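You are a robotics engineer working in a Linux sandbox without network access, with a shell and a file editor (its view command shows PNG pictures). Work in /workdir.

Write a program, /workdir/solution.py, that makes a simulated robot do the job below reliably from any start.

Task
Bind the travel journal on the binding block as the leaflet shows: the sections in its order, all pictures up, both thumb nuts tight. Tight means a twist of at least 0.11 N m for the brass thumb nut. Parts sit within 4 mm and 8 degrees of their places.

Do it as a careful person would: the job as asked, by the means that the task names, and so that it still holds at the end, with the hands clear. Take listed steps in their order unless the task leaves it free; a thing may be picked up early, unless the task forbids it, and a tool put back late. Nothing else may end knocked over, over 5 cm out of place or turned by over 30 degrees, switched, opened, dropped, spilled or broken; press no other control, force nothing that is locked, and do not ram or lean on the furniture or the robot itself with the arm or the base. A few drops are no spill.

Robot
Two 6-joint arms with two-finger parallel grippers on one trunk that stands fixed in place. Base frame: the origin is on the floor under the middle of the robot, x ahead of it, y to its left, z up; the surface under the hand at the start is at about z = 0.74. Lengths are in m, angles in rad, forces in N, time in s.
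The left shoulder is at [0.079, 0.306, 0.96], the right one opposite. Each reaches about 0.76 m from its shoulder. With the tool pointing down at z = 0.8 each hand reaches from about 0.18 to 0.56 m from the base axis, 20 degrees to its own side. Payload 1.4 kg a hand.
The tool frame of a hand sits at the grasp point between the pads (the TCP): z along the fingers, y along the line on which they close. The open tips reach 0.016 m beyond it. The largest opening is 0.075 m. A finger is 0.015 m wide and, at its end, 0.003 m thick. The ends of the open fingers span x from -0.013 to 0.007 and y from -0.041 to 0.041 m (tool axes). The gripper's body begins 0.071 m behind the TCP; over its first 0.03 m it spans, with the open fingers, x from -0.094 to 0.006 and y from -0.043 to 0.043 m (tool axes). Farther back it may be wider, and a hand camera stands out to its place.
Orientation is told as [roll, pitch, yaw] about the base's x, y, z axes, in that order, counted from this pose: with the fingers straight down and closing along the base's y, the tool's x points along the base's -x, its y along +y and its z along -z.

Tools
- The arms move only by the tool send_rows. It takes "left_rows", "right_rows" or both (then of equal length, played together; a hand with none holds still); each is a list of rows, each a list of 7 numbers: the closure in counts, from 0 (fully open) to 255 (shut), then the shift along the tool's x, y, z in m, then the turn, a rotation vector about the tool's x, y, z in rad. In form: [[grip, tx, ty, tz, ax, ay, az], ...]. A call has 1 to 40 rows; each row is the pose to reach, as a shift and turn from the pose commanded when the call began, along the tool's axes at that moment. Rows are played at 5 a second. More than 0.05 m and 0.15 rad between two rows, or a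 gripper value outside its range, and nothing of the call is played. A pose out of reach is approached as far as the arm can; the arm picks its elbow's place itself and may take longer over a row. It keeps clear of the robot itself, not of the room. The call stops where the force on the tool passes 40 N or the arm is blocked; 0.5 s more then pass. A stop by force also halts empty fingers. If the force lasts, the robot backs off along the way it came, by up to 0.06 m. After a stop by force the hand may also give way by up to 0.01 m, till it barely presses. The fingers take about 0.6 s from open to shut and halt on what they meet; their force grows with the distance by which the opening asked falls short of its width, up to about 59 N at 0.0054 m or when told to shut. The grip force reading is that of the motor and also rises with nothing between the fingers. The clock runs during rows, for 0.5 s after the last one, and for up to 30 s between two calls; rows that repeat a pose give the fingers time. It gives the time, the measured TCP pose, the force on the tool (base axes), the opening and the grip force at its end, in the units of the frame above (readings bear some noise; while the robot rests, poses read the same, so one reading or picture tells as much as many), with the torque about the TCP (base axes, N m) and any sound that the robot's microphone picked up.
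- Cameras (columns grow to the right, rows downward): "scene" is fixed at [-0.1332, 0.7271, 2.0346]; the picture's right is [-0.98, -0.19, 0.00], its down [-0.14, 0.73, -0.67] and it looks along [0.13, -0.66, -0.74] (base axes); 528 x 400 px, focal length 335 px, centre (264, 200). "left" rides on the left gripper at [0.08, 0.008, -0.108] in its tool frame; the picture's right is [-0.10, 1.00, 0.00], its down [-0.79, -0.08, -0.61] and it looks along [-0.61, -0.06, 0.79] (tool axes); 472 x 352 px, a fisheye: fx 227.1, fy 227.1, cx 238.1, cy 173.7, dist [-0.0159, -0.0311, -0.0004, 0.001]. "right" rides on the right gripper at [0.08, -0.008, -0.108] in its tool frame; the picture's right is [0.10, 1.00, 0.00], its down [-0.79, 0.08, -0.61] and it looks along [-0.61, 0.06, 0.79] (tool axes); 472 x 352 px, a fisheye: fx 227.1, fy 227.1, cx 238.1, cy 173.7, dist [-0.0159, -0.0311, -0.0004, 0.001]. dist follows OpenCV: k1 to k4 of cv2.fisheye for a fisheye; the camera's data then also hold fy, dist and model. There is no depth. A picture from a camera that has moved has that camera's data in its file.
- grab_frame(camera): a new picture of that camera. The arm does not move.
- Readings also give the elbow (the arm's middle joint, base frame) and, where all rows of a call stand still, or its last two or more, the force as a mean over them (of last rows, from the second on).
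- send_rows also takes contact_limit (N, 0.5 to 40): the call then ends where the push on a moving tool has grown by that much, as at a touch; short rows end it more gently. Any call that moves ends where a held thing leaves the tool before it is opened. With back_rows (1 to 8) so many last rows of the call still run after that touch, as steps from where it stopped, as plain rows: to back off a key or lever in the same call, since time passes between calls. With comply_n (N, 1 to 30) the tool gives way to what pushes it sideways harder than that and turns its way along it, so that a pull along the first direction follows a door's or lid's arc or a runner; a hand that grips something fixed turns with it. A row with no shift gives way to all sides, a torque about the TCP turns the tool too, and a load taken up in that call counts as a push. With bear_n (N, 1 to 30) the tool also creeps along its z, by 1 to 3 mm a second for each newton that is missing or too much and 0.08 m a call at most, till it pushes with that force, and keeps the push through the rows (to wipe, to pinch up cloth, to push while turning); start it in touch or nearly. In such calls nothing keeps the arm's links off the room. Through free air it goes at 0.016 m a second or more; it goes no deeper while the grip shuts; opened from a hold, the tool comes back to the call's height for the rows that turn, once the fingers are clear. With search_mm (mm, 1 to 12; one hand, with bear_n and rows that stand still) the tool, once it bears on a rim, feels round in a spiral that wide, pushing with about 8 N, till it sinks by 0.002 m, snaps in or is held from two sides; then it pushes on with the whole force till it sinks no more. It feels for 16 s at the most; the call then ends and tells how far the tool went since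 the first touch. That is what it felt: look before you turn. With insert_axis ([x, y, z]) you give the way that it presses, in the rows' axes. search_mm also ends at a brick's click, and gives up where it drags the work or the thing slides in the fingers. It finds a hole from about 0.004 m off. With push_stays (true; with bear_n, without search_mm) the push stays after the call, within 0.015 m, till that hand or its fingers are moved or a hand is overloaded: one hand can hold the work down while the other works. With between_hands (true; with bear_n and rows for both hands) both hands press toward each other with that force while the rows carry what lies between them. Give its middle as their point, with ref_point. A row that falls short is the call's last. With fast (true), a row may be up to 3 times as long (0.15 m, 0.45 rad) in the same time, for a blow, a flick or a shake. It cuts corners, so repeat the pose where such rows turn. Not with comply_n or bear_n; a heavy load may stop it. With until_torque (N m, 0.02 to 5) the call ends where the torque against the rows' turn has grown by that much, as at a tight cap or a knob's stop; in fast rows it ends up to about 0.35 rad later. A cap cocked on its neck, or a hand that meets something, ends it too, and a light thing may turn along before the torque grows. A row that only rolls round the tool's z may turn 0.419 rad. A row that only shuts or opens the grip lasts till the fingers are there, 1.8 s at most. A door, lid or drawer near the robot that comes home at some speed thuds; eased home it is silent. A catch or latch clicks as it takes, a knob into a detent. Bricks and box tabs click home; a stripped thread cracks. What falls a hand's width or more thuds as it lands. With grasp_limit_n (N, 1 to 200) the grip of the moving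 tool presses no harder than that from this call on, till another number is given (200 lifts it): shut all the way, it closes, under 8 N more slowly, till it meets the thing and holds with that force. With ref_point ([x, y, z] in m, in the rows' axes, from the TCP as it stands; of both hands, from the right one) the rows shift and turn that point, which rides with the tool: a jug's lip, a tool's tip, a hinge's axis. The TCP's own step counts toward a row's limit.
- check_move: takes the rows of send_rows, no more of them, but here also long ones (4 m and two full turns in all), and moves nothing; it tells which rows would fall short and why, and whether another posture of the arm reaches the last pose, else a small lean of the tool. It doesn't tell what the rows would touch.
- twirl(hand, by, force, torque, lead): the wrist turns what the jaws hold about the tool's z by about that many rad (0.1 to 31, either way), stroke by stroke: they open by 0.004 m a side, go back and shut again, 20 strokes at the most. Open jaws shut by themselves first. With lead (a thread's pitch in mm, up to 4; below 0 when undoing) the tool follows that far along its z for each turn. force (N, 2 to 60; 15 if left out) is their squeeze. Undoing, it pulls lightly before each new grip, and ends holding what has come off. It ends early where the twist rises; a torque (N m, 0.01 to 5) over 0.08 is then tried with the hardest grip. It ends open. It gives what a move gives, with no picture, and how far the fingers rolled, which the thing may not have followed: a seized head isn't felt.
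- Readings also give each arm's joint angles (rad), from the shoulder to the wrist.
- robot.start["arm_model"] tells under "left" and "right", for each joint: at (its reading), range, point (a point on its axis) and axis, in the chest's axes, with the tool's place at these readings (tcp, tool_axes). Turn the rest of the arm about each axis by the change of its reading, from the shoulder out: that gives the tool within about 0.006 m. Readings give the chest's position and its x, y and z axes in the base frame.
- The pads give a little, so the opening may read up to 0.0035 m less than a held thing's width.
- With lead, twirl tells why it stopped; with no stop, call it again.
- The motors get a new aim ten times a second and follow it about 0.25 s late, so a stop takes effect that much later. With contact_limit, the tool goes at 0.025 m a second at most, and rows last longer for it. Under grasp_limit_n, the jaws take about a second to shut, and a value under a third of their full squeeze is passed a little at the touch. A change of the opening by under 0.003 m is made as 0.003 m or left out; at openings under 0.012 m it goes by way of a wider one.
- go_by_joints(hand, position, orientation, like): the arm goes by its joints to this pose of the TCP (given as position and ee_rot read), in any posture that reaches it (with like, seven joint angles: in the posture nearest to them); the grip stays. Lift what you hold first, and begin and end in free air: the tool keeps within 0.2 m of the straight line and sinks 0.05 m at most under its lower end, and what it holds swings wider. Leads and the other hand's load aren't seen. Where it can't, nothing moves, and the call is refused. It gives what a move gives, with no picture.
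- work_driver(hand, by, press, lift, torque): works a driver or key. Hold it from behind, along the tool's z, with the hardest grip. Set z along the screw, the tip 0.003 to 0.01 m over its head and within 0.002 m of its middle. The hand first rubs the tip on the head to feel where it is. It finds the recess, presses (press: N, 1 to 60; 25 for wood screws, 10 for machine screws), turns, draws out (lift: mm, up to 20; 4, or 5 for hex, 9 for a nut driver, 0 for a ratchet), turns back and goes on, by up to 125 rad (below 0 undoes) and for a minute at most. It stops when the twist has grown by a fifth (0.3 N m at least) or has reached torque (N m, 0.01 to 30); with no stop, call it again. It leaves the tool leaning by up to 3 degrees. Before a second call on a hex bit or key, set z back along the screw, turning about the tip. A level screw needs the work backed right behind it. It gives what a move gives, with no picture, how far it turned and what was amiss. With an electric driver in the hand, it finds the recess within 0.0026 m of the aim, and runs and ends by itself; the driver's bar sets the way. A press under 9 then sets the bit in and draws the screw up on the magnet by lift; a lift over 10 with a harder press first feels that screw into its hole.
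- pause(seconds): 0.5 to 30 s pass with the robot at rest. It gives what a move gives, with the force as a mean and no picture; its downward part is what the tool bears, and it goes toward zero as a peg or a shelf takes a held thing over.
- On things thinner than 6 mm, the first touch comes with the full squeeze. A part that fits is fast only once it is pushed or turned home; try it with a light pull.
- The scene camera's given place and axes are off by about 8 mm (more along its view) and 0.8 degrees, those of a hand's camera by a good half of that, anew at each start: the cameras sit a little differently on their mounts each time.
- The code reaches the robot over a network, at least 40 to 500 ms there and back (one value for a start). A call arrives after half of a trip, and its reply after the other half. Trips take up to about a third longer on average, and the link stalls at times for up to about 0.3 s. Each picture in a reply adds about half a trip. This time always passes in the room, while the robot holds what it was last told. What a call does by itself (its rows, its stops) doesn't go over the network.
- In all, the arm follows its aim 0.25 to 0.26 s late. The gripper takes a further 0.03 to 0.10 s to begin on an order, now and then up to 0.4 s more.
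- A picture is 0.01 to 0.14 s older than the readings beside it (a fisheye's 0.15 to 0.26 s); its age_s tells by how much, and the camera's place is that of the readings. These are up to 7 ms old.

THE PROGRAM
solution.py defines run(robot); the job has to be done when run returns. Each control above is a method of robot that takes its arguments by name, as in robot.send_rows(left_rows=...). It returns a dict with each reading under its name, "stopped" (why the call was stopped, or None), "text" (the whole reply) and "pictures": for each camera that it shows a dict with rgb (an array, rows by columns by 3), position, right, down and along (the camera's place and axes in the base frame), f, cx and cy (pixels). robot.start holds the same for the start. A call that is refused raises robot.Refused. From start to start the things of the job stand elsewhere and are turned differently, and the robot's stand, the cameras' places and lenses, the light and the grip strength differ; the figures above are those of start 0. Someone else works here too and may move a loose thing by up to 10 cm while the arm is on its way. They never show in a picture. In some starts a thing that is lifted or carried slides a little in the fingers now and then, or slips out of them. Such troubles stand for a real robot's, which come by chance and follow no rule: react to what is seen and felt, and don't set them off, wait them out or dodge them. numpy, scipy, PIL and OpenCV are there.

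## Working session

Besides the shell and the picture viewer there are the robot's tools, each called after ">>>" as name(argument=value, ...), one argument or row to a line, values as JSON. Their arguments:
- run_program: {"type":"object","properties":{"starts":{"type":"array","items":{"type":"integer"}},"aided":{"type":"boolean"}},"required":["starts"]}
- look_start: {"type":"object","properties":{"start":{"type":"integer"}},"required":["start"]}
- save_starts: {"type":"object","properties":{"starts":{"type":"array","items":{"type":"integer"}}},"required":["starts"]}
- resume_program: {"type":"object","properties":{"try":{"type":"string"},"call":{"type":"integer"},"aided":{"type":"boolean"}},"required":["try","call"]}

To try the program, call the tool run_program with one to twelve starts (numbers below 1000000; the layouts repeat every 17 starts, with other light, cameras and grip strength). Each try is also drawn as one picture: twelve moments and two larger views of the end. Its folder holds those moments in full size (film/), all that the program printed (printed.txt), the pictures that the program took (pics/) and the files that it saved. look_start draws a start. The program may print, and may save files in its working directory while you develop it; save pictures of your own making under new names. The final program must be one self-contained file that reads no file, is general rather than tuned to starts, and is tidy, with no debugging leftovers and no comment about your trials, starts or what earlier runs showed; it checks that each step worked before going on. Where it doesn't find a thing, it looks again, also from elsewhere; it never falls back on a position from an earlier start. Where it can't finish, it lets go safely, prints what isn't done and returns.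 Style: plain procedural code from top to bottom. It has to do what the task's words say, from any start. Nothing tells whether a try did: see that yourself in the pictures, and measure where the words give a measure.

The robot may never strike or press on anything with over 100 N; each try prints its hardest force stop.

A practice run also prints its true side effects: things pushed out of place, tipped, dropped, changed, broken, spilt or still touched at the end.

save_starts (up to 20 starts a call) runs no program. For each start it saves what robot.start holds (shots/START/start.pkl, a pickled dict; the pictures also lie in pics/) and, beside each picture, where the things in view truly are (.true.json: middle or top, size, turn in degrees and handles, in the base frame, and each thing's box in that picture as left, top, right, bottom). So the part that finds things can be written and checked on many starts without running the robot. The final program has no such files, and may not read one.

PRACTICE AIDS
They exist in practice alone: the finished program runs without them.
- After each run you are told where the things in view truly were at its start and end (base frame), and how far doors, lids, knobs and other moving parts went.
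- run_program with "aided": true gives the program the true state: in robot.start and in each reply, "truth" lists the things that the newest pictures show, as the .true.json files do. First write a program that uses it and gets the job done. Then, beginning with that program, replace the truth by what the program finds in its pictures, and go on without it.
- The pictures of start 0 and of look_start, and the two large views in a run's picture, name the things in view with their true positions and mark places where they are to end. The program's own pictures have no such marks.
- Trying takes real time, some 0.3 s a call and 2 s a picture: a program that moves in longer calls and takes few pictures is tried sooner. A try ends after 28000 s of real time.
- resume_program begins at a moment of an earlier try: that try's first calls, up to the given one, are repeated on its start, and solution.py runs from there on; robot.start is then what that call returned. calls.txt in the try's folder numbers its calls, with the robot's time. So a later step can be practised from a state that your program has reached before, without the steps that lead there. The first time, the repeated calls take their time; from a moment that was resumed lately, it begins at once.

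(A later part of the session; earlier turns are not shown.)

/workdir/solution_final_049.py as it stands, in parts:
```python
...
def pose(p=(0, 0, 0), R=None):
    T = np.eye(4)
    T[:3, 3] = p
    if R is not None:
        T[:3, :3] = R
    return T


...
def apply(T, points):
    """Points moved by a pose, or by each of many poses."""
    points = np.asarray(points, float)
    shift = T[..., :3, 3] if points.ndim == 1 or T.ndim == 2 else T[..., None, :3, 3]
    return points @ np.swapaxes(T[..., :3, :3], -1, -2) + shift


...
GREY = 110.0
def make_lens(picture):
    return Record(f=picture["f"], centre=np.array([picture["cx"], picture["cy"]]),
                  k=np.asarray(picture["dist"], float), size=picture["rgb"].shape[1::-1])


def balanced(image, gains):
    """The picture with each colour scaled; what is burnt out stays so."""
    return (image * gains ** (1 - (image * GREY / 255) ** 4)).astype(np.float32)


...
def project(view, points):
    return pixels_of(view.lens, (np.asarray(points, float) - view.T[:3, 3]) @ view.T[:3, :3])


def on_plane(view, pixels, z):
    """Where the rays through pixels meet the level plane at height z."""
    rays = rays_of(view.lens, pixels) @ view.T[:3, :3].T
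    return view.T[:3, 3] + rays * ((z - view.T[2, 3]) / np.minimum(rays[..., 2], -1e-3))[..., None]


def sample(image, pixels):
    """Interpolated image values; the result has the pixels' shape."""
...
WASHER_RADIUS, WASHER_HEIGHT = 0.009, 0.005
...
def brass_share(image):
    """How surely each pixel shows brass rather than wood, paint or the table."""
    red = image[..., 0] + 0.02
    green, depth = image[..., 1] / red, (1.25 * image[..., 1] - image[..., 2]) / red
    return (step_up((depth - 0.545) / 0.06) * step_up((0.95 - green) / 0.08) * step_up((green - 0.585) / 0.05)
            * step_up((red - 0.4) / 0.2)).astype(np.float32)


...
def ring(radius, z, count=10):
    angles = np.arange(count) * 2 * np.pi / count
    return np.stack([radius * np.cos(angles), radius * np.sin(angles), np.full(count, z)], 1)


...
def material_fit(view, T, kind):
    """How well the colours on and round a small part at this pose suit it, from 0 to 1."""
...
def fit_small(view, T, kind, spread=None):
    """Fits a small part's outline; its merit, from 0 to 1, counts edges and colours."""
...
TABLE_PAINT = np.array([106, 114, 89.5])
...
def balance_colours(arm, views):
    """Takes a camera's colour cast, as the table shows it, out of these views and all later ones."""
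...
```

```bash
cd /workdir && cat src/20_camera*.py; sed -n '/^def look(/,/^def /p;/^def placed(/,/^def /p;/^def look_at(/,/^def /p' solution.py
```

```text
# ---------------------------------------------------------------- hand cameras

GREY = 110.0


def make_lens(picture):
    return Record(f=picture["f"], centre=np.array([picture["cx"], picture["cy"]]),
                  k=np.asarray(picture["dist"], float), size=picture["rgb"].shape[1::-1])


def balanced(image, gains):
    """The picture with each colour scaled; what is burnt out stays so."""
    return (image * gains ** (1 - (image * GREY / 255) ** 4)).astype(np.float32)


def distortion(lens, angle):
    a2 = angle * angle
    return 1 + a2 * (lens.k[0] + a2 * (lens.k[1] + a2 * (lens.k[2] + a2 * lens.k[3])))


def pixels_of(lens, points):
    """Pixels of points given in the camera's frame."""
    r = np.hypot(points[..., 0], points[..., 1]) + 1e-12
    angle = np.minimum(np.arctan2(r, points[..., 2]), 1.45)
    return points[..., :2] * (lens.f * angle * distortion(lens, angle) / r)[..., None] + lens.centre


def rays_of(lens, pixels):
    """Unit rays, in the camera's frame, through pixels."""
    x = (np.asarray(pixels, float) - lens.centre) / lens.f
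    r = np.linalg.norm(x, axis=-1) + 1e-12
    angle = r.copy()
    for _ in range(10):
        angle = np.minimum(r / distortion(lens, angle), 1.45)
    return np.concatenate([x * (np.sin(angle) / r)[..., None], np.cos(angle)[..., None]], -1)


def project(view, points):
    return pixels_of(view.lens, (np.asarray(points, float) - view.T[:3, 3]) @ view.T[:3, :3])


def on_plane(view, pixels, z):
    """Where the rays through pixels meet the level plane at height z."""
    rays = rays_of(view.lens, pixels) @ view.T[:3, :3].T
    return view.T[:3, 3] + rays * ((z - view.T[2, 3]) / np.minimum(rays[..., 2], -1e-3))[..., None]


def sample(image, pixels):
    """Interpolated image values; the result has the pixels' shape."""
    flat = np.asarray(pixels, np.float32).reshape(-1, 2)
    count = len(flat)
    padded = np.zeros((-(-max(count, 1) // 1024) * 1024, 2), np.float32)
    padded[:count] = flat
    values = cv2.remap(image, padded.reshape(-1, 1024, 2), None, cv2.INTER_LINEAR)
    return values.reshape((-1,) + image.shape[2:])[:count].reshape(np.shape(pixels)[:-1] + image.shape[2:])


# One finger's outline as its camera sees it, in tool axes from the pad's face: back, tip, inner edge.
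FINGER_OUTLINE = 1e-3 * np.array([(6.3, 17.6, -37.9), (5.75, 7.4, -12.4), (5.4, 2.55, 15.9), (4.55, 0.3, 16.0),
                                  (-5.8, 0.3, 16.65), (-17.9, 0.1, 2.0), (-51.3, 2.3, -35.2)])
FINGER_ROOT = 1e-3 * np.array([(-70, 3, -58), (6, 0, -66), (6, 27, -64), (6, 24, -50)])
TIP_DEPTH = 0.016
GRIPPER_FRONT = 1e-3 * np.array([(6, y, -60) for y in np.linspace(-64, 64, 9)])


def clear_mask(lens, mount, opening):
    """Pixels that show the room: inside the lens's circle and not hidden by the gripper."""
    width, height = lens.size
    columns, rows = np.meshgrid(np.arange(width), np.arange(height))
    inside = np.hypot(columns - lens.centre[0], rows - lens.centre[1]) < 0.98 * width / 2
    inside &= (rows > 1) & (columns > 1) & (columns < width - 2)
    hidden = np.zeros((height, width), np.uint8)
    to_camera = inverse(mount)
    for sign in (1, -1):
        corners = (np.vstack([FINGER_OUTLINE, FINGER_ROOT]) + (0, opening / 2, 0)) * (1, sign, 1)
        ring = np.vstack([np.linspace(a, b, 5) for a, b in zip(corners, np.roll(corners, -1, 0))])
        cv2.fillPoly(hidden, [np.round(pixels_of(lens, apply(to_camera, ring))).astype(np.int32)], 1)
    front = pixels_of(lens, apply(to_camera, GRIPPER_FRONT))
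    body = np.vstack([front, (front[-1, 0], height), (front[0, 0], height)])
    cv2.fillPoly(hidden, [np.round(body).astype(np.int32)], 1)
    hidden = cv2.dilate(hidden, cv2.getStructuringElement(cv2.MORPH_ELLIPSE, (5, 5)))
    return (inside & (hidden == 0)).astype(np.float32)


def without(view, corners):
    """The view with what lies behind a convex body masked out."""
    corners = np.asarray(corners, float)
    points = np.vstack([corners * t + corners[:, None] * (1 - t) for t in (0, 0.25, 0.5)])
    pixels = np.round(project(view, points.reshape(-1, 3))).astype(np.int32)
    hidden = np.zeros(view.clear.shape, np.uint8)
    cv2.fillConvexPoly(hidden, cv2.convexHull(pixels), 1)
    masked = Record(**vars(view))
    masked.clear = view.clear * (cv2.dilate(hidden, np.ones((5, 5), np.uint8)) == 0)
    return masked


# ---------------------------------------------------------------- fitting outlines to edges

def line_edge(a, b, outward, like, spacing=0.004, sigma=0.35):
    """Sample points of a straight edge; like() rates the colour expected on its inner side."""
    a, b = np.array(a, float), np.array(b, float)
    count = max(2, int(round(np.linalg.norm(b - a) / spacing)))
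    points = a + ((np.arange(count) + 0.5) / count)[:, None] * (b - a)
    return Record(points=points, tangents=np.tile(unit(b - a), (count, 1)),
                  outward=np.tile(unit(outward), (count, 1)), like=like, sigma=sigma)


def arc_edge(centre, radius, angles, sense, like, sigma=0.35):
    """Sample points of a circle about z; sense is 1 for a disc's rim and -1 for a hole's."""
    radial = np.stack([np.cos(angles), np.sin(angles), np.zeros(len(angles))], 1)
    return Record(points=np.array(centre, float) + radius * radial, tangents=np.cross(UP, radial),
                  outward=sense * radial, like=like, sigma=sigma)


def find_edges(view, T, edges, reach):
    """Searches across each modelled edge point for the picture's edge."""
    sizes = [len(e.points) for e in edges]
    local = np.vstack([e.points for e in edges])
    points = apply(T, local)
    at = project(view, points)
    along = unit(project(view, points + 1e-4 * np.vstack([e.tangents for e in edges]) @ T[:3, :3].T) - at)
    out = project(view, points + 1e-4 * np.vstack([e.outward for e in edges]) @ T[:3, :3].T) - at
    normal = along[:, ::-1] * (-1, 1)
    normal = normal * np.where((normal * out).sum(1) < 0, -1, 1)[:, None]
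    steps = np.arange(-np.ceil(reach) - 2.5, np.ceil(reach) + 2.6, 0.5)
    grid = at[:, None] + steps[None, :, None] * normal[:, None]
    profile = sum(sample(view.image, grid + k * along[:, None]) for k in (-0.8, 0, 0.8)) / 3
    strength = np.linalg.norm(profile[:, 4:] - profile[:, :-4], axis=2)[:, 2:-2]
    likeness = np.vstack([e.like(p) for e, p in zip(edges, np.split(profile, np.cumsum(sizes)[:-1]))])
    clear = sample(view.clear, grid) > 0.99
    offsets = steps[5:-5]
    before, peak, after = strength[:, :-2], strength[:, 1:-1], strength[:, 2:]
    inner, outer = likeness[:, 1:-9], likeness[:, 9:-1]
    score = np.sqrt(peak) * inner * (1.15 - np.minimum(outer / (inner + 1e-3), 1))
    score *= (peak >= before) & (peak > after) & (peak > 0.07) & clear[:, 3:-7] & clear[:, 7:-3]
    score *= (inner > 0.15) * np.exp(-0.5 * (offsets / (0.8 * reach)) ** 2)
    rows, best = np.arange(len(at)), score.argmax(1)
    a, b, c = before[rows, best], peak[rows, best], after[rows, best]
    shift = offsets[best] + 0.25 * (a - c) / np.minimum(a - 2 * b + c, -1e-6)
    middle = len(steps) // 2
    visible = clear[:, middle - 3:middle + 4].all(1)
    found = visible & (score[rows, best] > 0)
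    sigma = np.repeat([e.sigma for e in edges], sizes) * np.hypot(1, 0.2 / np.maximum(b, 1e-3))
    return Record(local=local[found], pixels=(at + shift[:, None] * normal)[found], normal=normal[found],
                  sigma=sigma[found], visible=int(visible.sum()), total=len(at),
                  edge=np.repeat(np.arange(len(edges)), sizes)[found])


def edge_errors(view, T, found):
    """Pixel errors of the found edge points, and how they change as the pose is nudged."""
    points = apply(T, found.local)
    at = project(view, points)
    slope = np.stack([((project(view, points + 1e-5 * e) - at) * found.normal).sum(1) / 1e-5 for e in np.eye(3)], 1)
    return ((found.pixels - at) * found.normal).sum(1), np.hstack([slope, np.cross(points - T[:3, 3], slope)])


def fit_outline(view, T, outline, spread, reaches=(6, 4, 2.5, 2)):
    """Moves a pose till the outline lies on the picture's edges.

    outline(eye) gives the edges for a camera at eye in the thing's frame; spread holds how far
    the pose may be off (six standard deviations, or their covariance).
    """
    spread = np.asarray(spread, float)
    prior = np.zeros((7, 7))
    prior[:6, :6] = np.diag(spread ** -2.0) if spread.ndim == 1 else np.linalg.inv(spread)
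    prior[6, 6] = 0.1 ** -2
    guess, swell = T, 0.0
    for reach in reaches:
        found = find_edges(view, T, outline(apply(inverse(T), view.T[:3, 3])), reach)
        if len(found.local) < 6:
            return Record(T=guess, support=0.0, seen=found.visible / found.total, count=0, info=np.zeros((6, 6)))
        for scale in (reach, 0.5 * reach, max(0.25 * reach, 0.6)):
            errors, slopes = edge_errors(view, T, found)
            errors, slopes = errors - swell, np.c_[slopes, np.ones(len(errors))]
            weights = 1 / ((1 + (errors / scale) ** 2) ** 2 * (found.sigma ** 2 + (0.2 * scale) ** 2))
            info = slopes.T @ (slopes * weights[:, None])
            step = np.linalg.solve(info + prior,
                                   slopes.T @ (weights * errors) - prior @ np.r_[difference(T, guess), swell])
            T, swell = nudged(T, step[:6]), swell + step[6]
    good = np.abs(edge_errors(view, T, found)[0] - swell) < 0.9
    info = info[:6, :6] - np.outer(info[:6, 6], info[6, :6]) / (info[6, 6] + prior[6, 6])
    return Record(T=T, support=good.sum() / max(found.visible, 1), seen=found.visible / found.total,
                  count=int(good.sum()), info=info, found=found, good=good)


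def worth(fit):
    return fit.count * fit.support ** 2


def fit_flat(view, T, outline, spread, reaches=(8, 5, 3, 2, 2)):
    """Fits a plate or the block. Their edges run side by side, so a fit that is not good is tried from nearby too."""
    fits = [fit_outline(view, T, outline, spread, reaches)]
    for u, v in ((0, 0), (4, 0), (-4, 0), (8, 0), (-8, 0), (0, 4), (0, -4)) if fits[0].support < 0.93 else ():
        fits.append(fit_outline(view, T @ pose((u / 1000, v / 1000, 0)), outline, spread, (12, 8, 5, 3, 2, 2)))
    return max(fits, key=lambda fit: worth(fit) * (1.15 if fit is fits[0] else 1))


def like_paint(colour, dimmest=0.6, brightest=1.55, spread=0.09, sheens=(0,)):
    """Rates colours by their nearness to a paint under dimmer or brighter light, which may burn it out."""
    gains = np.geomspace(dimmest, brightest, 2 + int(np.log(brightest / dimmest) / 0.12))
    shades = np.vstack([np.hypot(gains[:, None] * colour, sheen) for sheen in sheens])
    shades = (np.minimum(shades, 255) / GREY).astype(np.float32)
    sizes = (shades ** 2).sum(1)
    scales = (spread * np.sqrt(sizes) + 0.04) ** -2

    def rate(values):
        misses = ((values ** 2).sum(-1)[..., None] - 2 * values @ shades.T + sizes) * scales
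        return np.exp(-0.5 * misses.min(-1))
    return rate


def highest(level):
    """Rates the parts of each profile by a level, from its lowest to its highest."""
    low, high = level.min(-1, keepdims=True), level.max(-1, keepdims=True)
    return 0.05 + 0.95 * (level - low) / (high - low + 1e-3)


def like_any(values):
    return np.ones(values.shape[:-1], np.float32)


def like_darker(values):
    return highest(-values.sum(-1))


def like_brighter(values):
    return highest(values.sum(-1))


def brassiness(values):
    return values @ np.float32([0.8, 0.4, -1.2]) / (values.sum(-1) + 0.3) ** 0.75


def like_brass(values):
    return highest(brassiness(values))


def like_shiny(values):
    """Rates brass that may be burnt out by the light."""
    return highest(brassiness(values) + 2.5 * np.maximum(values[..., 1] - 1.8, 0))


def finger_edges(opening):
    edges = []
    for sign in (1, -1):
        corners = (FINGER_OUTLINE + (0, opening / 2, 0)) * (1, sign, 1)
        outward = [(0, sign, 0), (0, sign, 0), (0, 0, 1), (0, -sign, 0), (0, -sign, 0), (0, -sign, 0)]
        for a, b, out in zip(corners[:-1], corners[1:], outward):
            trim = 0.08 if np.linalg.norm(b - a) > 0.004 else 0.1
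            edges.append(line_edge(a + trim * (b - a), b - trim * (b - a), out, like_darker, 0.003))
    return edges


def find_mount(view, nominal, opening):
    """The camera's true place on its hand, from the fingers in a picture with a light background."""
    own = Record(image=view.image, lens=view.lens, T=np.eye(4), clear=np.ones(view.image.shape[:2], np.float32))
    edges = finger_edges(opening)
    lever = np.eye(6)
    lever[:3, 3:] = np.cross(np.eye(3), inverse(nominal)[:3, 3]).T
    spread = lever @ np.diag([0.0035] * 3 + [0.005] * 3) ** 2 @ lever.T
    fit = fit_outline(own, inverse(nominal), lambda eye: edges, spread, (18, 12, 8, 5, 3, 2, 2))
    return inverse(fit.T), fit.support


# ---------------------------------------------------------------- searching a picture for a flat pattern

WORK_AREA = np.array([[0.12, -0.66], [0.86, 0.66]])


def patch(u0, u1, v0, v1, step=0.008):
    """Points spread over a rectangle."""
    u, v = np.meshgrid(*[np.linspace(a, b, 1 + int(round((b - a) / step))) for a, b in ((u0, u1), (v0, v1))])
    return np.stack([u.ravel(), v.ravel(), 0 * u.ravel()], 1)


def border(u0, u1, v0, v1, step=0.012):
    return np.vstack([patch(u0, u1, v0, v0, step), patch(u0, u1, v1, v1, step),
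                      patch(u0, u0, v0, v1, step), patch(u1, u1, v0, v1, step)])


def from_above(view, z, cell, area=WORK_AREA, farthest=0.5):
    """The picture laid out on the level plane at height z, without what the robot's crossbeam hides."""
    low = np.maximum(area[0], view.T[:2, 3] - farthest)
    high = np.maximum(np.minimum(area[1], view.T[:2, 3] + farthest), low + 4 * cell)
    x, y = np.meshgrid(np.arange(low[0], high[0], cell), np.arange(low[1], high[1], cell), indexing="ij")
    points = np.stack([x, y, np.full(x.shape, z)], -1)
    pixels = project(view, points)
    clear = (sample(view.clear, pixels) > 0.99) & (np.linalg.norm(points - view.T[:3, 3], axis=-1) < farthest)
    for height in (BEAM_BOTTOM, BEAM_TOP):
        clear &= x + (view.T[0, 3] - x) * (height - z) / (view.T[2, 3] - z) > BEAM_FRONT + 0.005
    return Record(image=sample(view.image, pixels), clear=clear.astype(np.float32), points=points, cell=cell)


def match_pattern(plan, marks, yaws, count=2, stride=2):
    """The best flat poses of a pattern in a plan. Each mark is a colour rating, its points and its weight."""
    maps = [rate(plan.image) * plan.clear for rate, _, _ in marks]
    size = np.linalg.norm(marks[0][1], axis=1).max()
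    box = 2 * int(size / plan.cell) + 1
    filled = cv2.boxFilter(maps[0], -1, (box, box), normalize=False, borderType=cv2.BORDER_CONSTANT) * plan.cell ** 2
    spots = np.argwhere(filled[::stride, ::stride] > 0.25 * len(marks[0][1]) * 0.008 ** 2) * stride
    if not len(spots):
        return []
    pad = int(max(np.linalg.norm(points, axis=1).max() for _, points, _ in marks) / plan.cell) + 2
    width = plan.clear.shape[1] + 2 * pad
    clear, maps = np.pad(plan.clear, pad).ravel(), [np.pad(m, pad).ravel() for m in maps]
    origins = (spots + pad) @ (width, 1)
    scores = np.zeros((len(spots), len(yaws)))
    for k, yaw in enumerate(yaws):
        for values, (_, points, weight) in zip(maps, marks):
            at = origins[:, None] + np.round((points @ turn((0, 0, yaw)).T)[:, :2] / plan.cell).astype(int) @ (width, 1)
            seen = clear[at].mean(1)
            scores[:, k] += weight * values[at].mean(1) / np.maximum(seen, 0.65 if weight > 0 else 0.3)
    found = []
    for _ in range(count):
        spot, k = np.unravel_index(scores.argmax(), scores.shape)
        if scores[spot, k] > 0.3:
            found.append(flat_pose(*plan.points[tuple(spots[spot])], yaws[k]))
        near = np.linalg.norm(spots - spots[spot], axis=1) * plan.cell < 0.6 * size
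        scores[np.ix_(near, np.abs(wrap(yaws - yaws[k])) < 0.7)] = 0
    return found
def look(job, arm):
    image = balanced(job.robot.grab_frame(camera=arm.hand)["pictures"][arm.hand]["rgb"] / GREY, arm.gains)
    return placed(Record(arm=arm, q=arm.q + arm.play, lens=arm.lens, image=image, gilding=gilding(image),
                         clear=clear_mask(arm.lens, arm.mount, arm.opening)))


def placed(view):
def placed(view):
    """Sets the view's camera pose by what is now known of the arm."""
    view.T = tool_at(view.arm, view.q) @ view.arm.mount
    return view


# ---------------------------------------------------------------- learning where the hands truly are

# Per arm: six joint offsets, the fingers' error in the work posture, and a shift and turn of the hand.
ERROR_SPREAD = np.array([0.012, 0.018, 0.018, 0.06, 0.04, 0.06, 0.003, 0.003, 0.008] + [0.0012] * 3 + [0.006] * 3)
POSE_NOISE = np.diag([0.0007] * 3 + [0.004] * 3) ** 2


def set_errors(arm, errors):
def look_at(job, point, away, swing=0.0):
    """A picture with the point in front of a camera, at least this far beyond the fingers."""
    options = []
    angle, far = min((bearing(arm, point) for arm in job.arms.values()), key=lambda way: way[1])
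    point = point - max(far - 0.7, 0) * np.array([np.cos(angle), np.sin(angle), 0])
    for arm in job.arms.values():
        views = [(pose(point - R @ (0.006, 0, gap), R), 1.2 * abs(tilt) + 0.8 * abs(yaw - swing) + 12 * (gap - away))
                 for yaw in np.linspace(-1.5, 1.5, 9) for tilt in (-0.2, 0, 0.2, 0.4, 0.6)
                 for R in [hand_turn(bearing(arm, point)[0] + yaw, tilt)] for gap in away + np.arange(0, 0.3, 0.025)]
        poses = np.array([T for T, _ in views])
        joints, rooms = room_at(arm, poses)
        rays = apply(poses, arm.mount[None, :3, 3])[:, 0] - point
        hidden = point[0] + rays[:, 0] * (BEAM_TOP - point[2]) / rays[:, 2] < BEAM_FRONT + 0.02
        across = np.maximum(-SIDE[arm.hand] * joints[:, 0] - 0.7, 0)
        costs = bearing(arm, point)[1] + 50 * np.maximum(0.08 - rooms, 0) + 5 * hidden + 3 * across
        options += [(cost + more, arm, T) for (T, cost), more, room in zip(views, costs, rooms) if room > -0.04]
    boxes, hull = obstacles(job), hand_points(FULL_OPENING)
    for _, arm, T in sorted(options, key=lambda option: option[0]):
        if apply(T, hull)[:, 2].min() > TABLE_Z + 0.035 and hand_fits(boxes, T, FULL_OPENING, 0.015):
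            arm.gap = FULL_OPENING
            travel(job, arm, T)
            view = look(job, arm)
            note_bare_table(job, view)
            return view
    raise RuntimeError("there is no room to look")


# ---------------------------------------------------------------- finding the things

FLAT_THINGS = ["block"] + list(PAINTS)
WASHERS, NUTS = ["first washer", "second washer"], ["first nut", "second nut"]
ROUGH = np.array([0.01, 0.01, 0.01, 0.05, 0.05, 0.1])
CLOSE = np.array([0.004, 0.004, 0.002, 0.01, 0.01, 0.03])
LEVEL = np.array([0.004, 0.004, 0.001, 0.005, 0.005, 0.05])


def learn_mount(job, arm):
```

```bash
cd /workdir && sed -n 88,185p src/50_survey.py; sed -n 155,173p src/40_models.py; cat > t93.py <<'E'
import json, sys, cv2, numpy as np
import solution_final_049 as S
from solution_final_049 import *
def load(run, n):
    d=json.load(open(f'runs/{run}/pics/{n}.json')); rgb=cv2.imread(f'runs/{run}/pics/{n}.png')[...,::-1]; d['rgb']=rgb
    T=np.eye(4); T[:3,:3]=Rotation.from_matrix(np.array([d['right'],d['down'],d['along']]).T).as_matrix(); T[:3,3]=d['position']
    im=(rgb/GREY).astype(np.float32)
    return Record(T=T,lens=make_lens(d),image=im,raw=im,gilding=im,clear=np.ones(im.shape[:2],np.float32))
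run='049_start134'
import glob
# colour gains as the program would get them: from the table's paint in this camera's first pictures
cols=[]
for f in sorted(glob.glob(f'runs/{run}/pics/*_left.png'))[:10]:
    im=cv2.imread(f)[...,::-1].astype(np.float32)/GREY
    m=(im[...,1]>im[...,0]*0.98)&(im[...,1]>im[...,2]*1.1)&(im[...,1]>0.6)&(im[...,1]<1.8)&(im[...,0]>im[...,1]*0.75)
    cols.append(np.median(im[m],0)); 
print('table', np.median(cols,0)*GREY, 'model', TABLE_PAINT)
for n,px in (('458_left',(240,142)),('461_left',(243,133)),('463_left',(238,132)),('467_left',(245,126))):
    v=load(run,n); x,y=px
    pts=[(x+int(8*np.cos(a)),y+int(8*np.sin(a))) for a in np.arange(0,6.28,0.5)]
    c=np.median([v.image[b,a] for a,b in pts],0); print(n,c*GREY,c[1]/c[0],c[2]/c[0])
E
python t93.py
```

```text
            job.things[name] = thing_at(T, level=True)
            for view, fit in sightings:
                note_sighting(job, view, fit, job.things[name])
    calibrate(job, 3)


def balance_colours(arm, views):
    """Takes a camera's colour cast, as the table shows it, out of these views and all later ones."""
    plans = [from_above(view, TABLE_Z, 0.01, farthest=0.42) for view in views]
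    colours = np.vstack([plan.image[plan.clear > 0] for plan in plans])
    table = colours[like_paint(TABLE_PAINT, 0.5, 1.45, 0.12)(colours) > 0.4]
    if len(table) > 500:
        gains = np.clip(TABLE_PAINT / GREY / np.median(table, 0), 0.82, 1.22)
        arm.gains = arm.gains * gains
        for view in views:
            view.image = balanced(view.image, gains)
            view.gilding = gilding(view.image)


def survey_views(job, offset=(0, 0, 0)):
    views = []
    for arm in job.arms.values():
        arm.gap, own = FULL_OPENING, []
        for T in survey_poses(arm.hand):
            travel(job, arm, within_reach(arm, shifted(T, offset)))
            own.append(look(job, arm))
        if not job.things:
            balance_colours(arm, own)
        views += own
    return views


def past_load(view):
    """The view without what the held thing hides."""
    held = view.arm.held
    return view if held is None else without(view, apply(tool_at(view.arm, view.q) @ held.T, corners_of(held.name)))


def past_things(job, view, names):
    """The view without what these things hide; of a bar in its pocket only that shows which stands out of the stack."""
    for name in names:
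        thing = job.things[name]
        covered = BLOCK_Z + stack_height(job) if name == "bar" and thing.on_block is not None else 0
        for box in boxes_of(name):
            corners = apply(thing.T, box_corners(*box))
            if corners[:, 2].max() > covered:
                view = without(view, np.maximum(corners, (-9, -9, covered)))
    return view


def small_places(job, views, kind, hidden):
    """Where the views show parts of this kind, apart from the hidden things."""
    views = [past_things(job, view, hidden) for view in views]
    return agreed_places([(view, fit) for view in views for fit in spot_small(view, kind)], kind)


def read_order(job, views):
    """The sections from the bottom up, by the numbered colours on the block."""
    names, misses = list(SECTION_PAINTS), np.zeros((len(SWATCHES), len(SECTION_PAINTS)))
    for view in views:
        fit = fit_outline(view, job.things["block"].T, outline_of("block"), CLOSE, (4, 2.5, 2))
        for k, swatch in enumerate(SWATCHES if fit.support > 0.6 else ()):
            points = apply(fit.T, swatch + patch(-0.003, 0.003, -0.002, 0.002, 0.002))
            colour = colour_at(view, points)
            if colour is not None and np.linalg.norm(points[0] - view.T[:3, 3]) < 0.33:
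                unlike = paint_misses(colour)
                misses[k] += [np.log1p(unlike[name]) for name in names]
    if (misses.sum(1) == 0).any():
        raise RuntimeError("the order of the sections cannot be read")
    return [names[k] for k in linear_sum_assignment(misses)[1]]


def survey(job):
    """Calibrates the arms and finds the things."""
    for arm in job.arms.values():
        pin_command(job, arm)
    for arm in job.arms.values():
        learn_mount(job, arm)
    views = []
    for offset in ((0, 0, 0), (0.05, -0.04, 0.02), (-0.03, 0.05, -0.01)):
        views += survey_views(job, offset)
        if len(job.things) < 5:
            calibrate_roughly(job, views)
        place_flat_things(job, views)
        missing = [name for name in FLAT_THINGS if name not in job.things]
        if not missing:
            break
    if missing:
        raise RuntimeError("not found: " + ", ".join(missing))
    job.rests = {name: levelled(job.things[name].T, REST_Z) for name in PAINTS}
    for view in views:
        note_bare_table(job, placed(view))
    for kind, names in (("bar", ["bar"]), ("nut", NUTS), ("washer", WASHERS)):
        for name, place in zip(names, small_places(job, views, kind, list(job.things))):
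            job.things[name] = thing_at(place.T, sure=False)
    job.order = read_order(job, views + [look_at(job, job.things["block"].T[:3, 3], 0.08)])


def nut_outline(eye):
    end, shoulder = np.copysign([NUT_HEIGHT / 2, NUT_HEIGHT / 2 - 0.0005], eye[2])
    edges = rod_edges(np.zeros(3), NUT_RADIUS, -0.005, 0.005, eye, like_brass, 0.5)
    edges.append(arc_edge((0, 0, shoulder), NUT_RADIUS, arc_toward(-eye, 13, 1.35), 1, like_brass))
    edges.append(arc_edge((0, 0, -shoulder), NUT_RADIUS, arc_toward(eye, 9, 1.35), 1, like_brass, 0.7))
    if abs(unit(eye)[2]) > 0.5:
        edges.append(arc_edge((0, 0, end), 0.0028, np.arange(10) * np.pi / 5, -1, like_brighter))
    return edges


def washer_outline(eye):
    face, steep = np.copysign(WASHER_HEIGHT / 2, eye[2]) * UP, abs(unit(eye)[2])
    hole = [arc_edge(face, 0.0034, arc_toward(-eye, 9, 1.9), -1, like_brighter)] if steep > 0.3 else []
    if steep > 0.45:
        return hole + [arc_edge(face, WASHER_RADIUS, arc_toward(-eye, 24, 3.01), 1, like_any)]
    return (hole + rod_edges(np.zeros(3), WASHER_RADIUS, -0.0015, 0.0015, eye, like_any)
            + [arc_edge(side * face, WASHER_RADIUS, arc_toward(-side * eye, 11, 1.2), 1, like_any) for side in (1, -1)])


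table [137.5 141.  107. ] model [106.  114.   89.5]
458_left [238.00002 176.      109.     ] 0.73949575 0.45798317
461_left [218. 161.  95.] 0.7385321 0.4357798
463_left [196. 141.  84.] 0.71938777 0.42857143
467_left [186. 124.  66.] 0.6666666 0.3548387
```

```bash
cd /workdir && cat > t94.py <<'E'
import json, sys, glob, cv2, numpy as np
from solution_final_049 import *
def load(run, n):
    d=json.load(open(f'runs/{run}/pics/{n}.json')); rgb=cv2.imread(f'runs/{run}/pics/{n}.png')[...,::-1]; d['rgb']=rgb
    T=np.eye(4); T[:3,:3]=Rotation.from_matrix(np.array([d['right'],d['down'],d['along']]).T).as_matrix(); T[:3,3]=d['position']
    im=(rgb/GREY).astype(np.float32)
    return Record(T=T,lens=make_lens(d),image=im,gilding=im,clear=np.ones(im.shape[:2],np.float32))
def gains_of(run, hand):
    names=[f.split('/')[-1][:-4] for f in sorted(glob.glob(f'runs/{run}/pics/*_{hand}.png'))][2:10]
    arm=Record(gains=np.ones(3)); balance_colours(arm,[load(run,n) for n in names]); return arm.gains
if __name__=='__main__':
    run='049_start134'; g=gains_of(run,'left'); print('gains',g)
    for n,px in (('458_left',(240,142)),('461_left',(243,133)),('463_left',(238,130)),('467_left',(245,126)),('470_left',(239,128)),('472_left',(242,124)),('480_left',(237,128)),('482_left',(244,124)),('614_left',(243,105)),('616_left',(240,102)),('624_left',(244,102)),('626_left',(238,126)),('638_left',(239,126)),('640_left',(241,126))):
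        v=load(run,n); v.image=balanced(v.image,g); best=[]
        for dx in (-3,0,3):
            for dy in (-3,0,3):
                for z in (0.805,0.811,0.817):
                    f=fit_small(v,pose(on_plane(v,np.array(px)+(dx,dy),z)),'washer'); best.append(f)
        f=max(best,key=lambda f:f.support)
        inside=sample(v.image,project(v,apply(f.T,ring(0.69*WASHER_RADIUS,WASHER_HEIGHT/2))))
        r,gr,b=np.median(inside,0)
        print(n,'support %.2f material %.2f merit %.2f'%(f.support,material_fit(v,f.T,'washer'),f.merit),'g/r %.3f b/r %.3f brass %.2f'%(gr/r,b/r,brass_share(inside).mean()),'rgb',np.round(np.array([r,gr,b])*GREY),np.round(project(v,f.T[:3,3])))
E
python t94.py
```

```text
gains [0.82       0.85151578 0.88449662]
458_left support 0.85 material 0.36 merit 0.31 g/r 0.684 b/r 0.429 brass 0.07 rgb [225. 154.  96.] [241. 141.]
461_left support 0.79 material 0.38 merit 0.30 g/r 0.685 b/r 0.411 brass 0.07 rgb [203. 139.  83.] [240. 131.]
463_left support 0.85 material 0.64 merit 0.55 g/r 0.703 b/r 0.435 brass 0.10 rgb [171. 120.  74.] [238. 132.]
467_left support 0.85 material 0.49 merit 0.42 g/r 0.692 b/r 0.404 brass 0.09 rgb [192. 133.  77.] [240. 127.]
470_left support 0.76 material 0.26 merit 0.20 g/r 0.677 b/r 0.408 brass 0.09 rgb [208. 141.  85.] [239. 125.]
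472_left support 0.88 material 0.63 merit 0.55 g/r 0.702 b/r 0.430 brass 0.10 rgb [180. 127.  77.] [239. 119.]
480_left support 0.79 material 0.51 merit 0.41 g/r 0.694 b/r 0.411 brass 0.10 rgb [188. 130.  77.] [237. 125.]
482_left support 0.70 material 0.37 merit 0.26 g/r 0.684 b/r 0.407 brass 0.05 rgb [195. 133.  79.] [240. 126.]
614_left support 0.67 material 0.00 merit 0.00 g/r 0.604 b/r 0.532 brass 0.20 rgb [129.  78.  69.] [238. 103.]
616_left support 0.67 material 0.00 merit 0.00 g/r 0.618 b/r 0.380 brass 0.06 rgb [148.  92.  56.] [243. 100.]
624_left support 0.55 material 0.00 merit 0.00 g/r 0.590 b/r 0.350 brass 0.00 rgb [132.  78.  46.] [238.  99.]
626_left support 0.76 material 0.08 merit 0.06 g/r 0.665 b/r 0.400 brass 0.12 rgb [225. 150.  90.] [238. 125.]
638_left support 0.88 material 0.33 merit 0.29 g/r 0.683 b/r 0.392 brass 0.12 rgb [202. 138.  79.] [239. 126.]
640_left support 0.79 material 0.00 merit 0.00 g/r 0.659 b/r 0.396 brass 0.12 rgb [231. 152.  92.] [239. 125.]
```

```bash
cd /workdir; for d in runs/049_*; do echo $d $(stat -c %y $d/solution.py | cut -c12-19) first $(stat -c %y $(ls -tr $d/pics/*.png | head -1) | cut -c12-19) end $(stat -c %y $d/film.png | cut -c12-19); done; for r in 044 045 046 047 048; do ls -d runs/${r}_* | wc -l; for d in runs/${r}_*; do stat -c %y $d/film.png | cut -c6-19; done | sort | sed -n '1p;$p'; done; ls -l --time-style=full-iso e5[6-9].py | cut -c25-; grep -n "material_fit\|leather_share" src/*.py; ls runs/044_start121 | head -30
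```

```text
runs/049_start122 03:01:02 first 00:00:00 end 00:00:00
runs/049_start124 03:01:28 first 00:00:00 end 00:00:00
runs/049_start125 03:01:53 first 00:00:00 end 00:00:00
runs/049_start127 03:01:01 first 00:00:00 end 00:00:00
runs/049_start128 03:01:28 first 00:00:00 end 00:00:00
runs/049_start131 03:00:58 first 00:00:00 end 00:00:00
runs/049_start132 03:01:24 first 00:00:00 end 00:00:00
runs/049_start133 03:01:57 first 00:00:00 end 00:00:00
runs/049_start134 03:01:57 first 00:00:00 end 00:00:00
runs/049_start135 03:01:57 first 00:00:00 end 00:00:00
runs/049_start136 03:01:28 first 00:00:00 end 00:00:00
runs/049_start137 03:01:02 first 00:00:00 end 00:00:00
12
01-01 00:00:00
01-01 00:00:00
1
01-01 00:00:00
01-01 00:00:00
1
01-01 00:00:00
01-01 00:00:00
4
01-01 00:00:00
01-01 00:00:00
1
01-01 00:00:00
01-01 00:00:00
 2861 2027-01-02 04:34:22.553738855 +0000 e56.py
 4642 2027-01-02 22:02:57.213098201 +0000 e57.py
 1716 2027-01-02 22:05:13.516753087 +0000 e58.py
 1475 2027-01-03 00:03:43.641092995 +0000 e59.py
src/42_spotting.py:50:def leather_share(image):
src/42_spotting.py:101:    share, blobs = blobs_of(view, leather_share if kind == "washer" else brass_share)
src/42_spotting.py:111:def material_fit(view, T, kind):
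src/42_spotting.py:160:        fit.merit = fit.support * material_fit(shown, fit.T, kind) * min(fit.seen / 0.8, 1) if fit.count else 0.0
calls.txt
ck_0.pkl
ck_1.pkl
ck_10.pkl
ck_11.pkl
ck_12.pkl
ck_13.pkl
ck_14.pkl
ck_15.pkl
ck_16.pkl
ck_17.pkl
ck_18.pkl
ck_19.pkl
ck_2.pkl
ck_20.pkl
ck_21.pkl
ck_22.pkl
ck_3.pkl
ck_4.pkl
ck_5.pkl
ck_6.pkl
ck_7.pkl
ck_8.pkl
ck_9.pkl
ck_end.pkl
dev.pkl
film
film.png
pics
printed.txt
```

```bash
cd /workdir && cat harness.py | head -120; grep -n "note_ring" runs/044_start121/printed.txt | head; head -c 1500 runs/044_start121/printed.txt
```

```text
# ================================================================ development harness (not part of the final program)
import pickle, sys, time, traceback, os
np.set_printoptions(linewidth=220, suppress=True, precision=2)
RESUME = None
STOP_AFTER = None
FLIP = ()
TR = Record(file=None, depth=0, robot=None)


class Spy:
    def __init__(s, robot, n=0):
        s.r = robot; s.start = robot.start; s.Refused = robot.Refused; s.n = n; s.t = robot.start.get('time', 0)
        s.truth = robot.start.get('truth'); s.log = []; s.views = []; s.tag = ''; s.last = robot.start

    def __getattr__(s, n):
        f = getattr(s.r, n)

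        def g(**k):
            s.n += 1
            try:
                r = f(**k)
            except s.Refused as e:
                say(f'[REFUSED {n}: {e}]'); raise
            s.t = r.get('time', s.t); s.truth = r.get('truth', s.truth)
            if 'left_position' in r: s.last = r
            s.log.append((s.n, n, k, {a: b for a, b in r.items() if a not in ('pictures', 'truth')}))
            if r.get('stopped'): say(f'[STOPPED {n}: {r["stopped"]}]')
            for line in r.get('text', '').splitlines():
                if 'sound' in line.lower() or 'heard' in line.lower(): say('[SOUND ' + line + ']')
            return r
        return g


def say(text):
    TR.file.write(f'{TR.robot.n:4d} {TR.robot.t:6.0f} ' + ' ' * TR.depth + text + '\n'); TR.file.flush()


def brief(x):
    if x is None or isinstance(x, (bool, np.bool_, str, int)): return str(x)
    if isinstance(x, (float, np.floating)): return f'{x:.4g}'
    if isinstance(x, np.ndarray) and x.shape == (4, 4):
        return '<%.1f %.1f %.1f y%.1f l%.1f>' % (*(x[:3, 3] * 1e3), np.degrees(yaw_of(x)), np.degrees(np.arccos(np.clip(abs(x[2, 2]), 0, 1))))
    if isinstance(x, np.ndarray): return str(np.round(x * 1e3, 1)) if x.size < 7 else '.'
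    if isinstance(x, Record):
        d = vars(x)
        if 'robot' in d: return ''
        if 'hand' in d and 'image' not in d: return x.hand[0].upper()
        if 'grasp' in d and 'goal' in d:
            g = x.grasp; R = g.T[:3, :3]
            return f"{x.arm.hand[0].upper()} c{x.cost:.1f} p{brief(g.point)} t{np.degrees(g.tilt):.0f} r{np.degrees(np.arcsin(R[2,1])):.0f} y{np.degrees(np.arctan2(-R[0,1],R[1,1])):.0f}" + (' via' + brief(x.goal.T) if x.goal.floor else '')
        if 'support' in d: return f"fit s{x.support:.2f} v{x.seen:.2f} m{d.get('merit', 0):.2f} {brief(x.T)}"
        if 'low' in d and 'tilt' in d: return f"{x.arm.hand[0].upper()} t{np.degrees(x.tilt):.0f} {x.low:.2f}..{x.high:.2f}"
        if 'first' in d: return f"{x.arm.hand[0].upper()} {brief(x.first)} {brief(x.last)}"
        if 'contact' in d: return f"c{brief(x.contact)} d{brief(x.direction)} l{x.length:.3f}"
        return ''
    if isinstance(x, (tuple, list)): return '(' + ','.join(brief(y) for y in x) + ')' if len(x) < 5 else '.'
    return ''


def traced(name, nest, args=True, when=None):
    f = globals()[name]

    def g(*a, **k):
        caller = sys._getframe(1).f_code.co_name
        if when and caller not in when: return f(*a, **k)
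        head = name + ' ' + (' '.join(filter(None, (brief(x) for x in a))) if args else '')
        if nest: say(head); TR.depth += 1
        t0 = time.process_time()
        try:
            r = f(*a, **k)
        except RuntimeError as e:
            if not getattr(e, 'said', 0): say(f'!! {name}: {e}'); e.said = 1
            raise
        finally:
            TR.depth -= nest
        dt = time.process_time() - t0
        if not nest: say(head + ' -> ' + brief(r) + (f' ({dt:.0f}s cpu)' if dt > 3 else ''))
        elif r is not None: say(' ' + name + ' -> ' + brief(r))
        return r
    globals()[name] = g


for _n in 'survey lay_on_side take_off feel_nut set_bar stand_bar_on_block lay_plate put_washer put_nut square_stack straighten_stack tighten pick put_down slide inspect_small inspect_bar inspect_plate find_block free_hands bar_is_seated plate_is_down clear_away'.split():
    if _n in globals(): traced(_n, 1, _n != 'put_down')
for _n in 'see see_held too_high rub_in feel_floor plan_slide plan_hook plan_strokes grip_nut likely_places'.split():
    if _n in globals(): traced(_n, 0, _n in ('see', 'likely_places'))
traced('plan_move', 0, False); traced('settle', 0, False); traced('swing', 0, False); traced("look_at_block", 0, False)
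traced('fit_outline', 0, False, ("block_in", "plate_is_down", 'grip_nut', 'see', 'inspect_plate'))
traced('fit_flat', 0, False, ('straighten_stack',)); traced('fit_small', 0, False, ('see', 'bar_is_seated', 'note_ring', 'tighten', 'inspect_small'))
_set_grip = set_grip


def set_grip(job, arm, gap, *a, **k):
    _set_grip(job, arm, gap, *a, **k)
    if gap == 0: say(f'shut -> {arm.opening * 1e3:.1f}')


DROP = {}
DROPPED = {}
_pick = pick


def pick(job, name, plan):
    ok = _pick(job, name, plan)
    DROPPED[name] = DROPPED.get(name, 0) + ok
    if ok and DROPPED[name] in DROP.get(kind_of(name), ()):
        arm, chance = plan.arm, np.random.default_rng(int(job.robot.t * 10))
        lift(job, arm, chance.uniform(0.001, 0.025))
        arm.gap = min(plan.grasp.width + 0.008, FULL_OPENING)
        try:
            move(job, arm, within_reach(arm, shifted(tool_of(arm), np.r_[chance.normal(size=2) * 0.01, 0.05])), speed=0.12)
        except RuntimeError:
            set_grip(job, arm, arm.gap, rows=4)
        say('## forced drop of ' + name)
        raise RuntimeError('forced drop')
    return ok


_look = look
The journal is bound. The nuts took 0.27 and 0.30 N m, as read.
calls 970 t 2638 pictures 232 mishaps 3
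```

```bash
cd /workdir && for r in 036 037 038 039 040 041 042 043 044 045 046 047 048 049; do d=$(ls -d runs/${r}_* | head -1); echo $r n=$(ls -d runs/${r}_* | wc -l) $(stat -c %y $d/solution.py | cut -c6-19) maxcalls $(for e in runs/${r}_*; do wc -l < $e/calls.txt; done | sort -n | tail -1) dir $(stat -c '%y' $d | cut -c6-19) ctime $(stat -c '%z' $d/film.png | cut -c6-19); done; for d in runs/049_*; do echo $d $(stat -c '%z' $d/film.png | cut -c6-19) $(wc -l < $d/calls.txt); done; ls runs/044_start121 | tail -3; for d in runs/04[34]_*; do f=$(ls $d/*.txt | grep -v "calls\|printed" | head -1); echo $d $(awk '/put_washer/{w=1} /put_nut/{w=0} w&&/^ *[0-9]+ +[0-9]+  fit_small/{for(i=1;i<=NF;i++) if($i ~ /^m[01]\./) printf "%s ", $i}' $f); done
```

```text
036 n=1 01-01 20:18:07 maxcalls 670 dir 01-01 20:36:08 ctime 01-01 20:36:08
037 n=1 01-01 20:36:30 maxcalls 1412 dir 01-01 20:54:52 ctime 01-01 20:54:52
038 n=12 01-01 20:59:09 maxcalls 961 dir 01-01 22:25:49 ctime 01-01 22:25:49
039 n=12 01-01 22:36:10 maxcalls 1034 dir 01-01 22:56:28 ctime 01-01 22:56:27
040 n=1 01-02 00:45:20 maxcalls 82 dir 01-02 00:49:07 ctime 01-02 00:49:07
041 n=8 01-02 02:26:02 maxcalls 160 dir 01-02 02:33:10 ctime 01-02 02:33:10
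042 n=6 01-02 02:36:58 maxcalls 271 dir 01-02 02:44:25 ctime 01-02 02:44:25
043 n=12 01-02 03:01:24 maxcalls 1016 dir 01-02 04:31:52 ctime 01-02 04:31:52
044 n=12 01-02 04:36:28 maxcalls 3033 dir 01-02 05:31:38 ctime 01-02 05:31:38
045 n=1 01-02 21:26:50 maxcalls 508 dir 01-02 21:50:28 ctime 01-02 21:50:28
046 n=1 01-02 21:51:53 maxcalls 567 dir 01-02 21:59:31 ctime 01-02 21:59:31
047 n=4 01-02 22:06:35 maxcalls 1174 dir 01-02 23:54:18 ctime 01-02 23:54:18
048 n=1 01-03 00:17:03 maxcalls 1130 dir 01-03 01:58:08 ctime 01-03 01:58:08
049 n=12 01-03 03:01:02 maxcalls 968 dir 01-03 04:04:25 ctime 01-03 04:04:25
runs/049_start122 01-03 04:04:25 762
runs/049_start124 01-03 03:58:54 690
runs/049_start125 01-03 04:04:27 694
runs/049_start127 01-03 04:02:39 825
runs/049_start128 01-03 03:59:56 708
runs/049_start131 01-03 04:39:11 897
runs/049_start132 01-03 04:07:08 809
runs/049_start133 01-03 03:59:12 696
runs/049_start134 01-03 03:31:47 592
runs/049_start135 01-03 04:02:49 713
runs/049_start136 01-03 04:34:35 968
runs/049_start137 01-03 03:55:39 678
printed.txt
solution.py
trace.txt
runs/043_start102 m0.82 m0.94
runs/043_start103 m0.80 m0.88
runs/043_start104 m0.85 m0.82
runs/043_start105 m0.63 m0.81
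runs/043_start106 m0.75 m0.67
runs/043_start107 m0.60 m0.68
runs/043_start108 m0.76 m0.88
runs/043_start109 m0.88 m0.72
runs/043_start110 m0.69 m0.85
runs/043_start111 m0.79 m0.72
runs/043_start112 m0.65 m0.75
runs/043_start113 m0.67 m0.00 m0.00 m0.00 m0.63
runs/044_start114 m0.65 m0.91
runs/044_start115 m0.74 m0.63
runs/044_start116 m0.85 m0.62
runs/044_start117 m0.85 m0.78
runs/044_start118 m0.69 m0.77
runs/044_start119 m0.82 m0.82
runs/044_start120 m0.85 m0.00 m0.00 m0.76
runs/044_start121 m0.82 m0.75
runs/044_start123 m0.70 m0.78
runs/044_start126 m0.67 m0.85
runs/044_start129 m0.68 m0.73
runs/044_start130 m0.66 m0.68
```

>>> save_starts(
  starts=[134],
)

```text
shots/134: start.pkl, pics/000_scene.true.json, pics/000_right.true.json, pics/000_left.true.json
```

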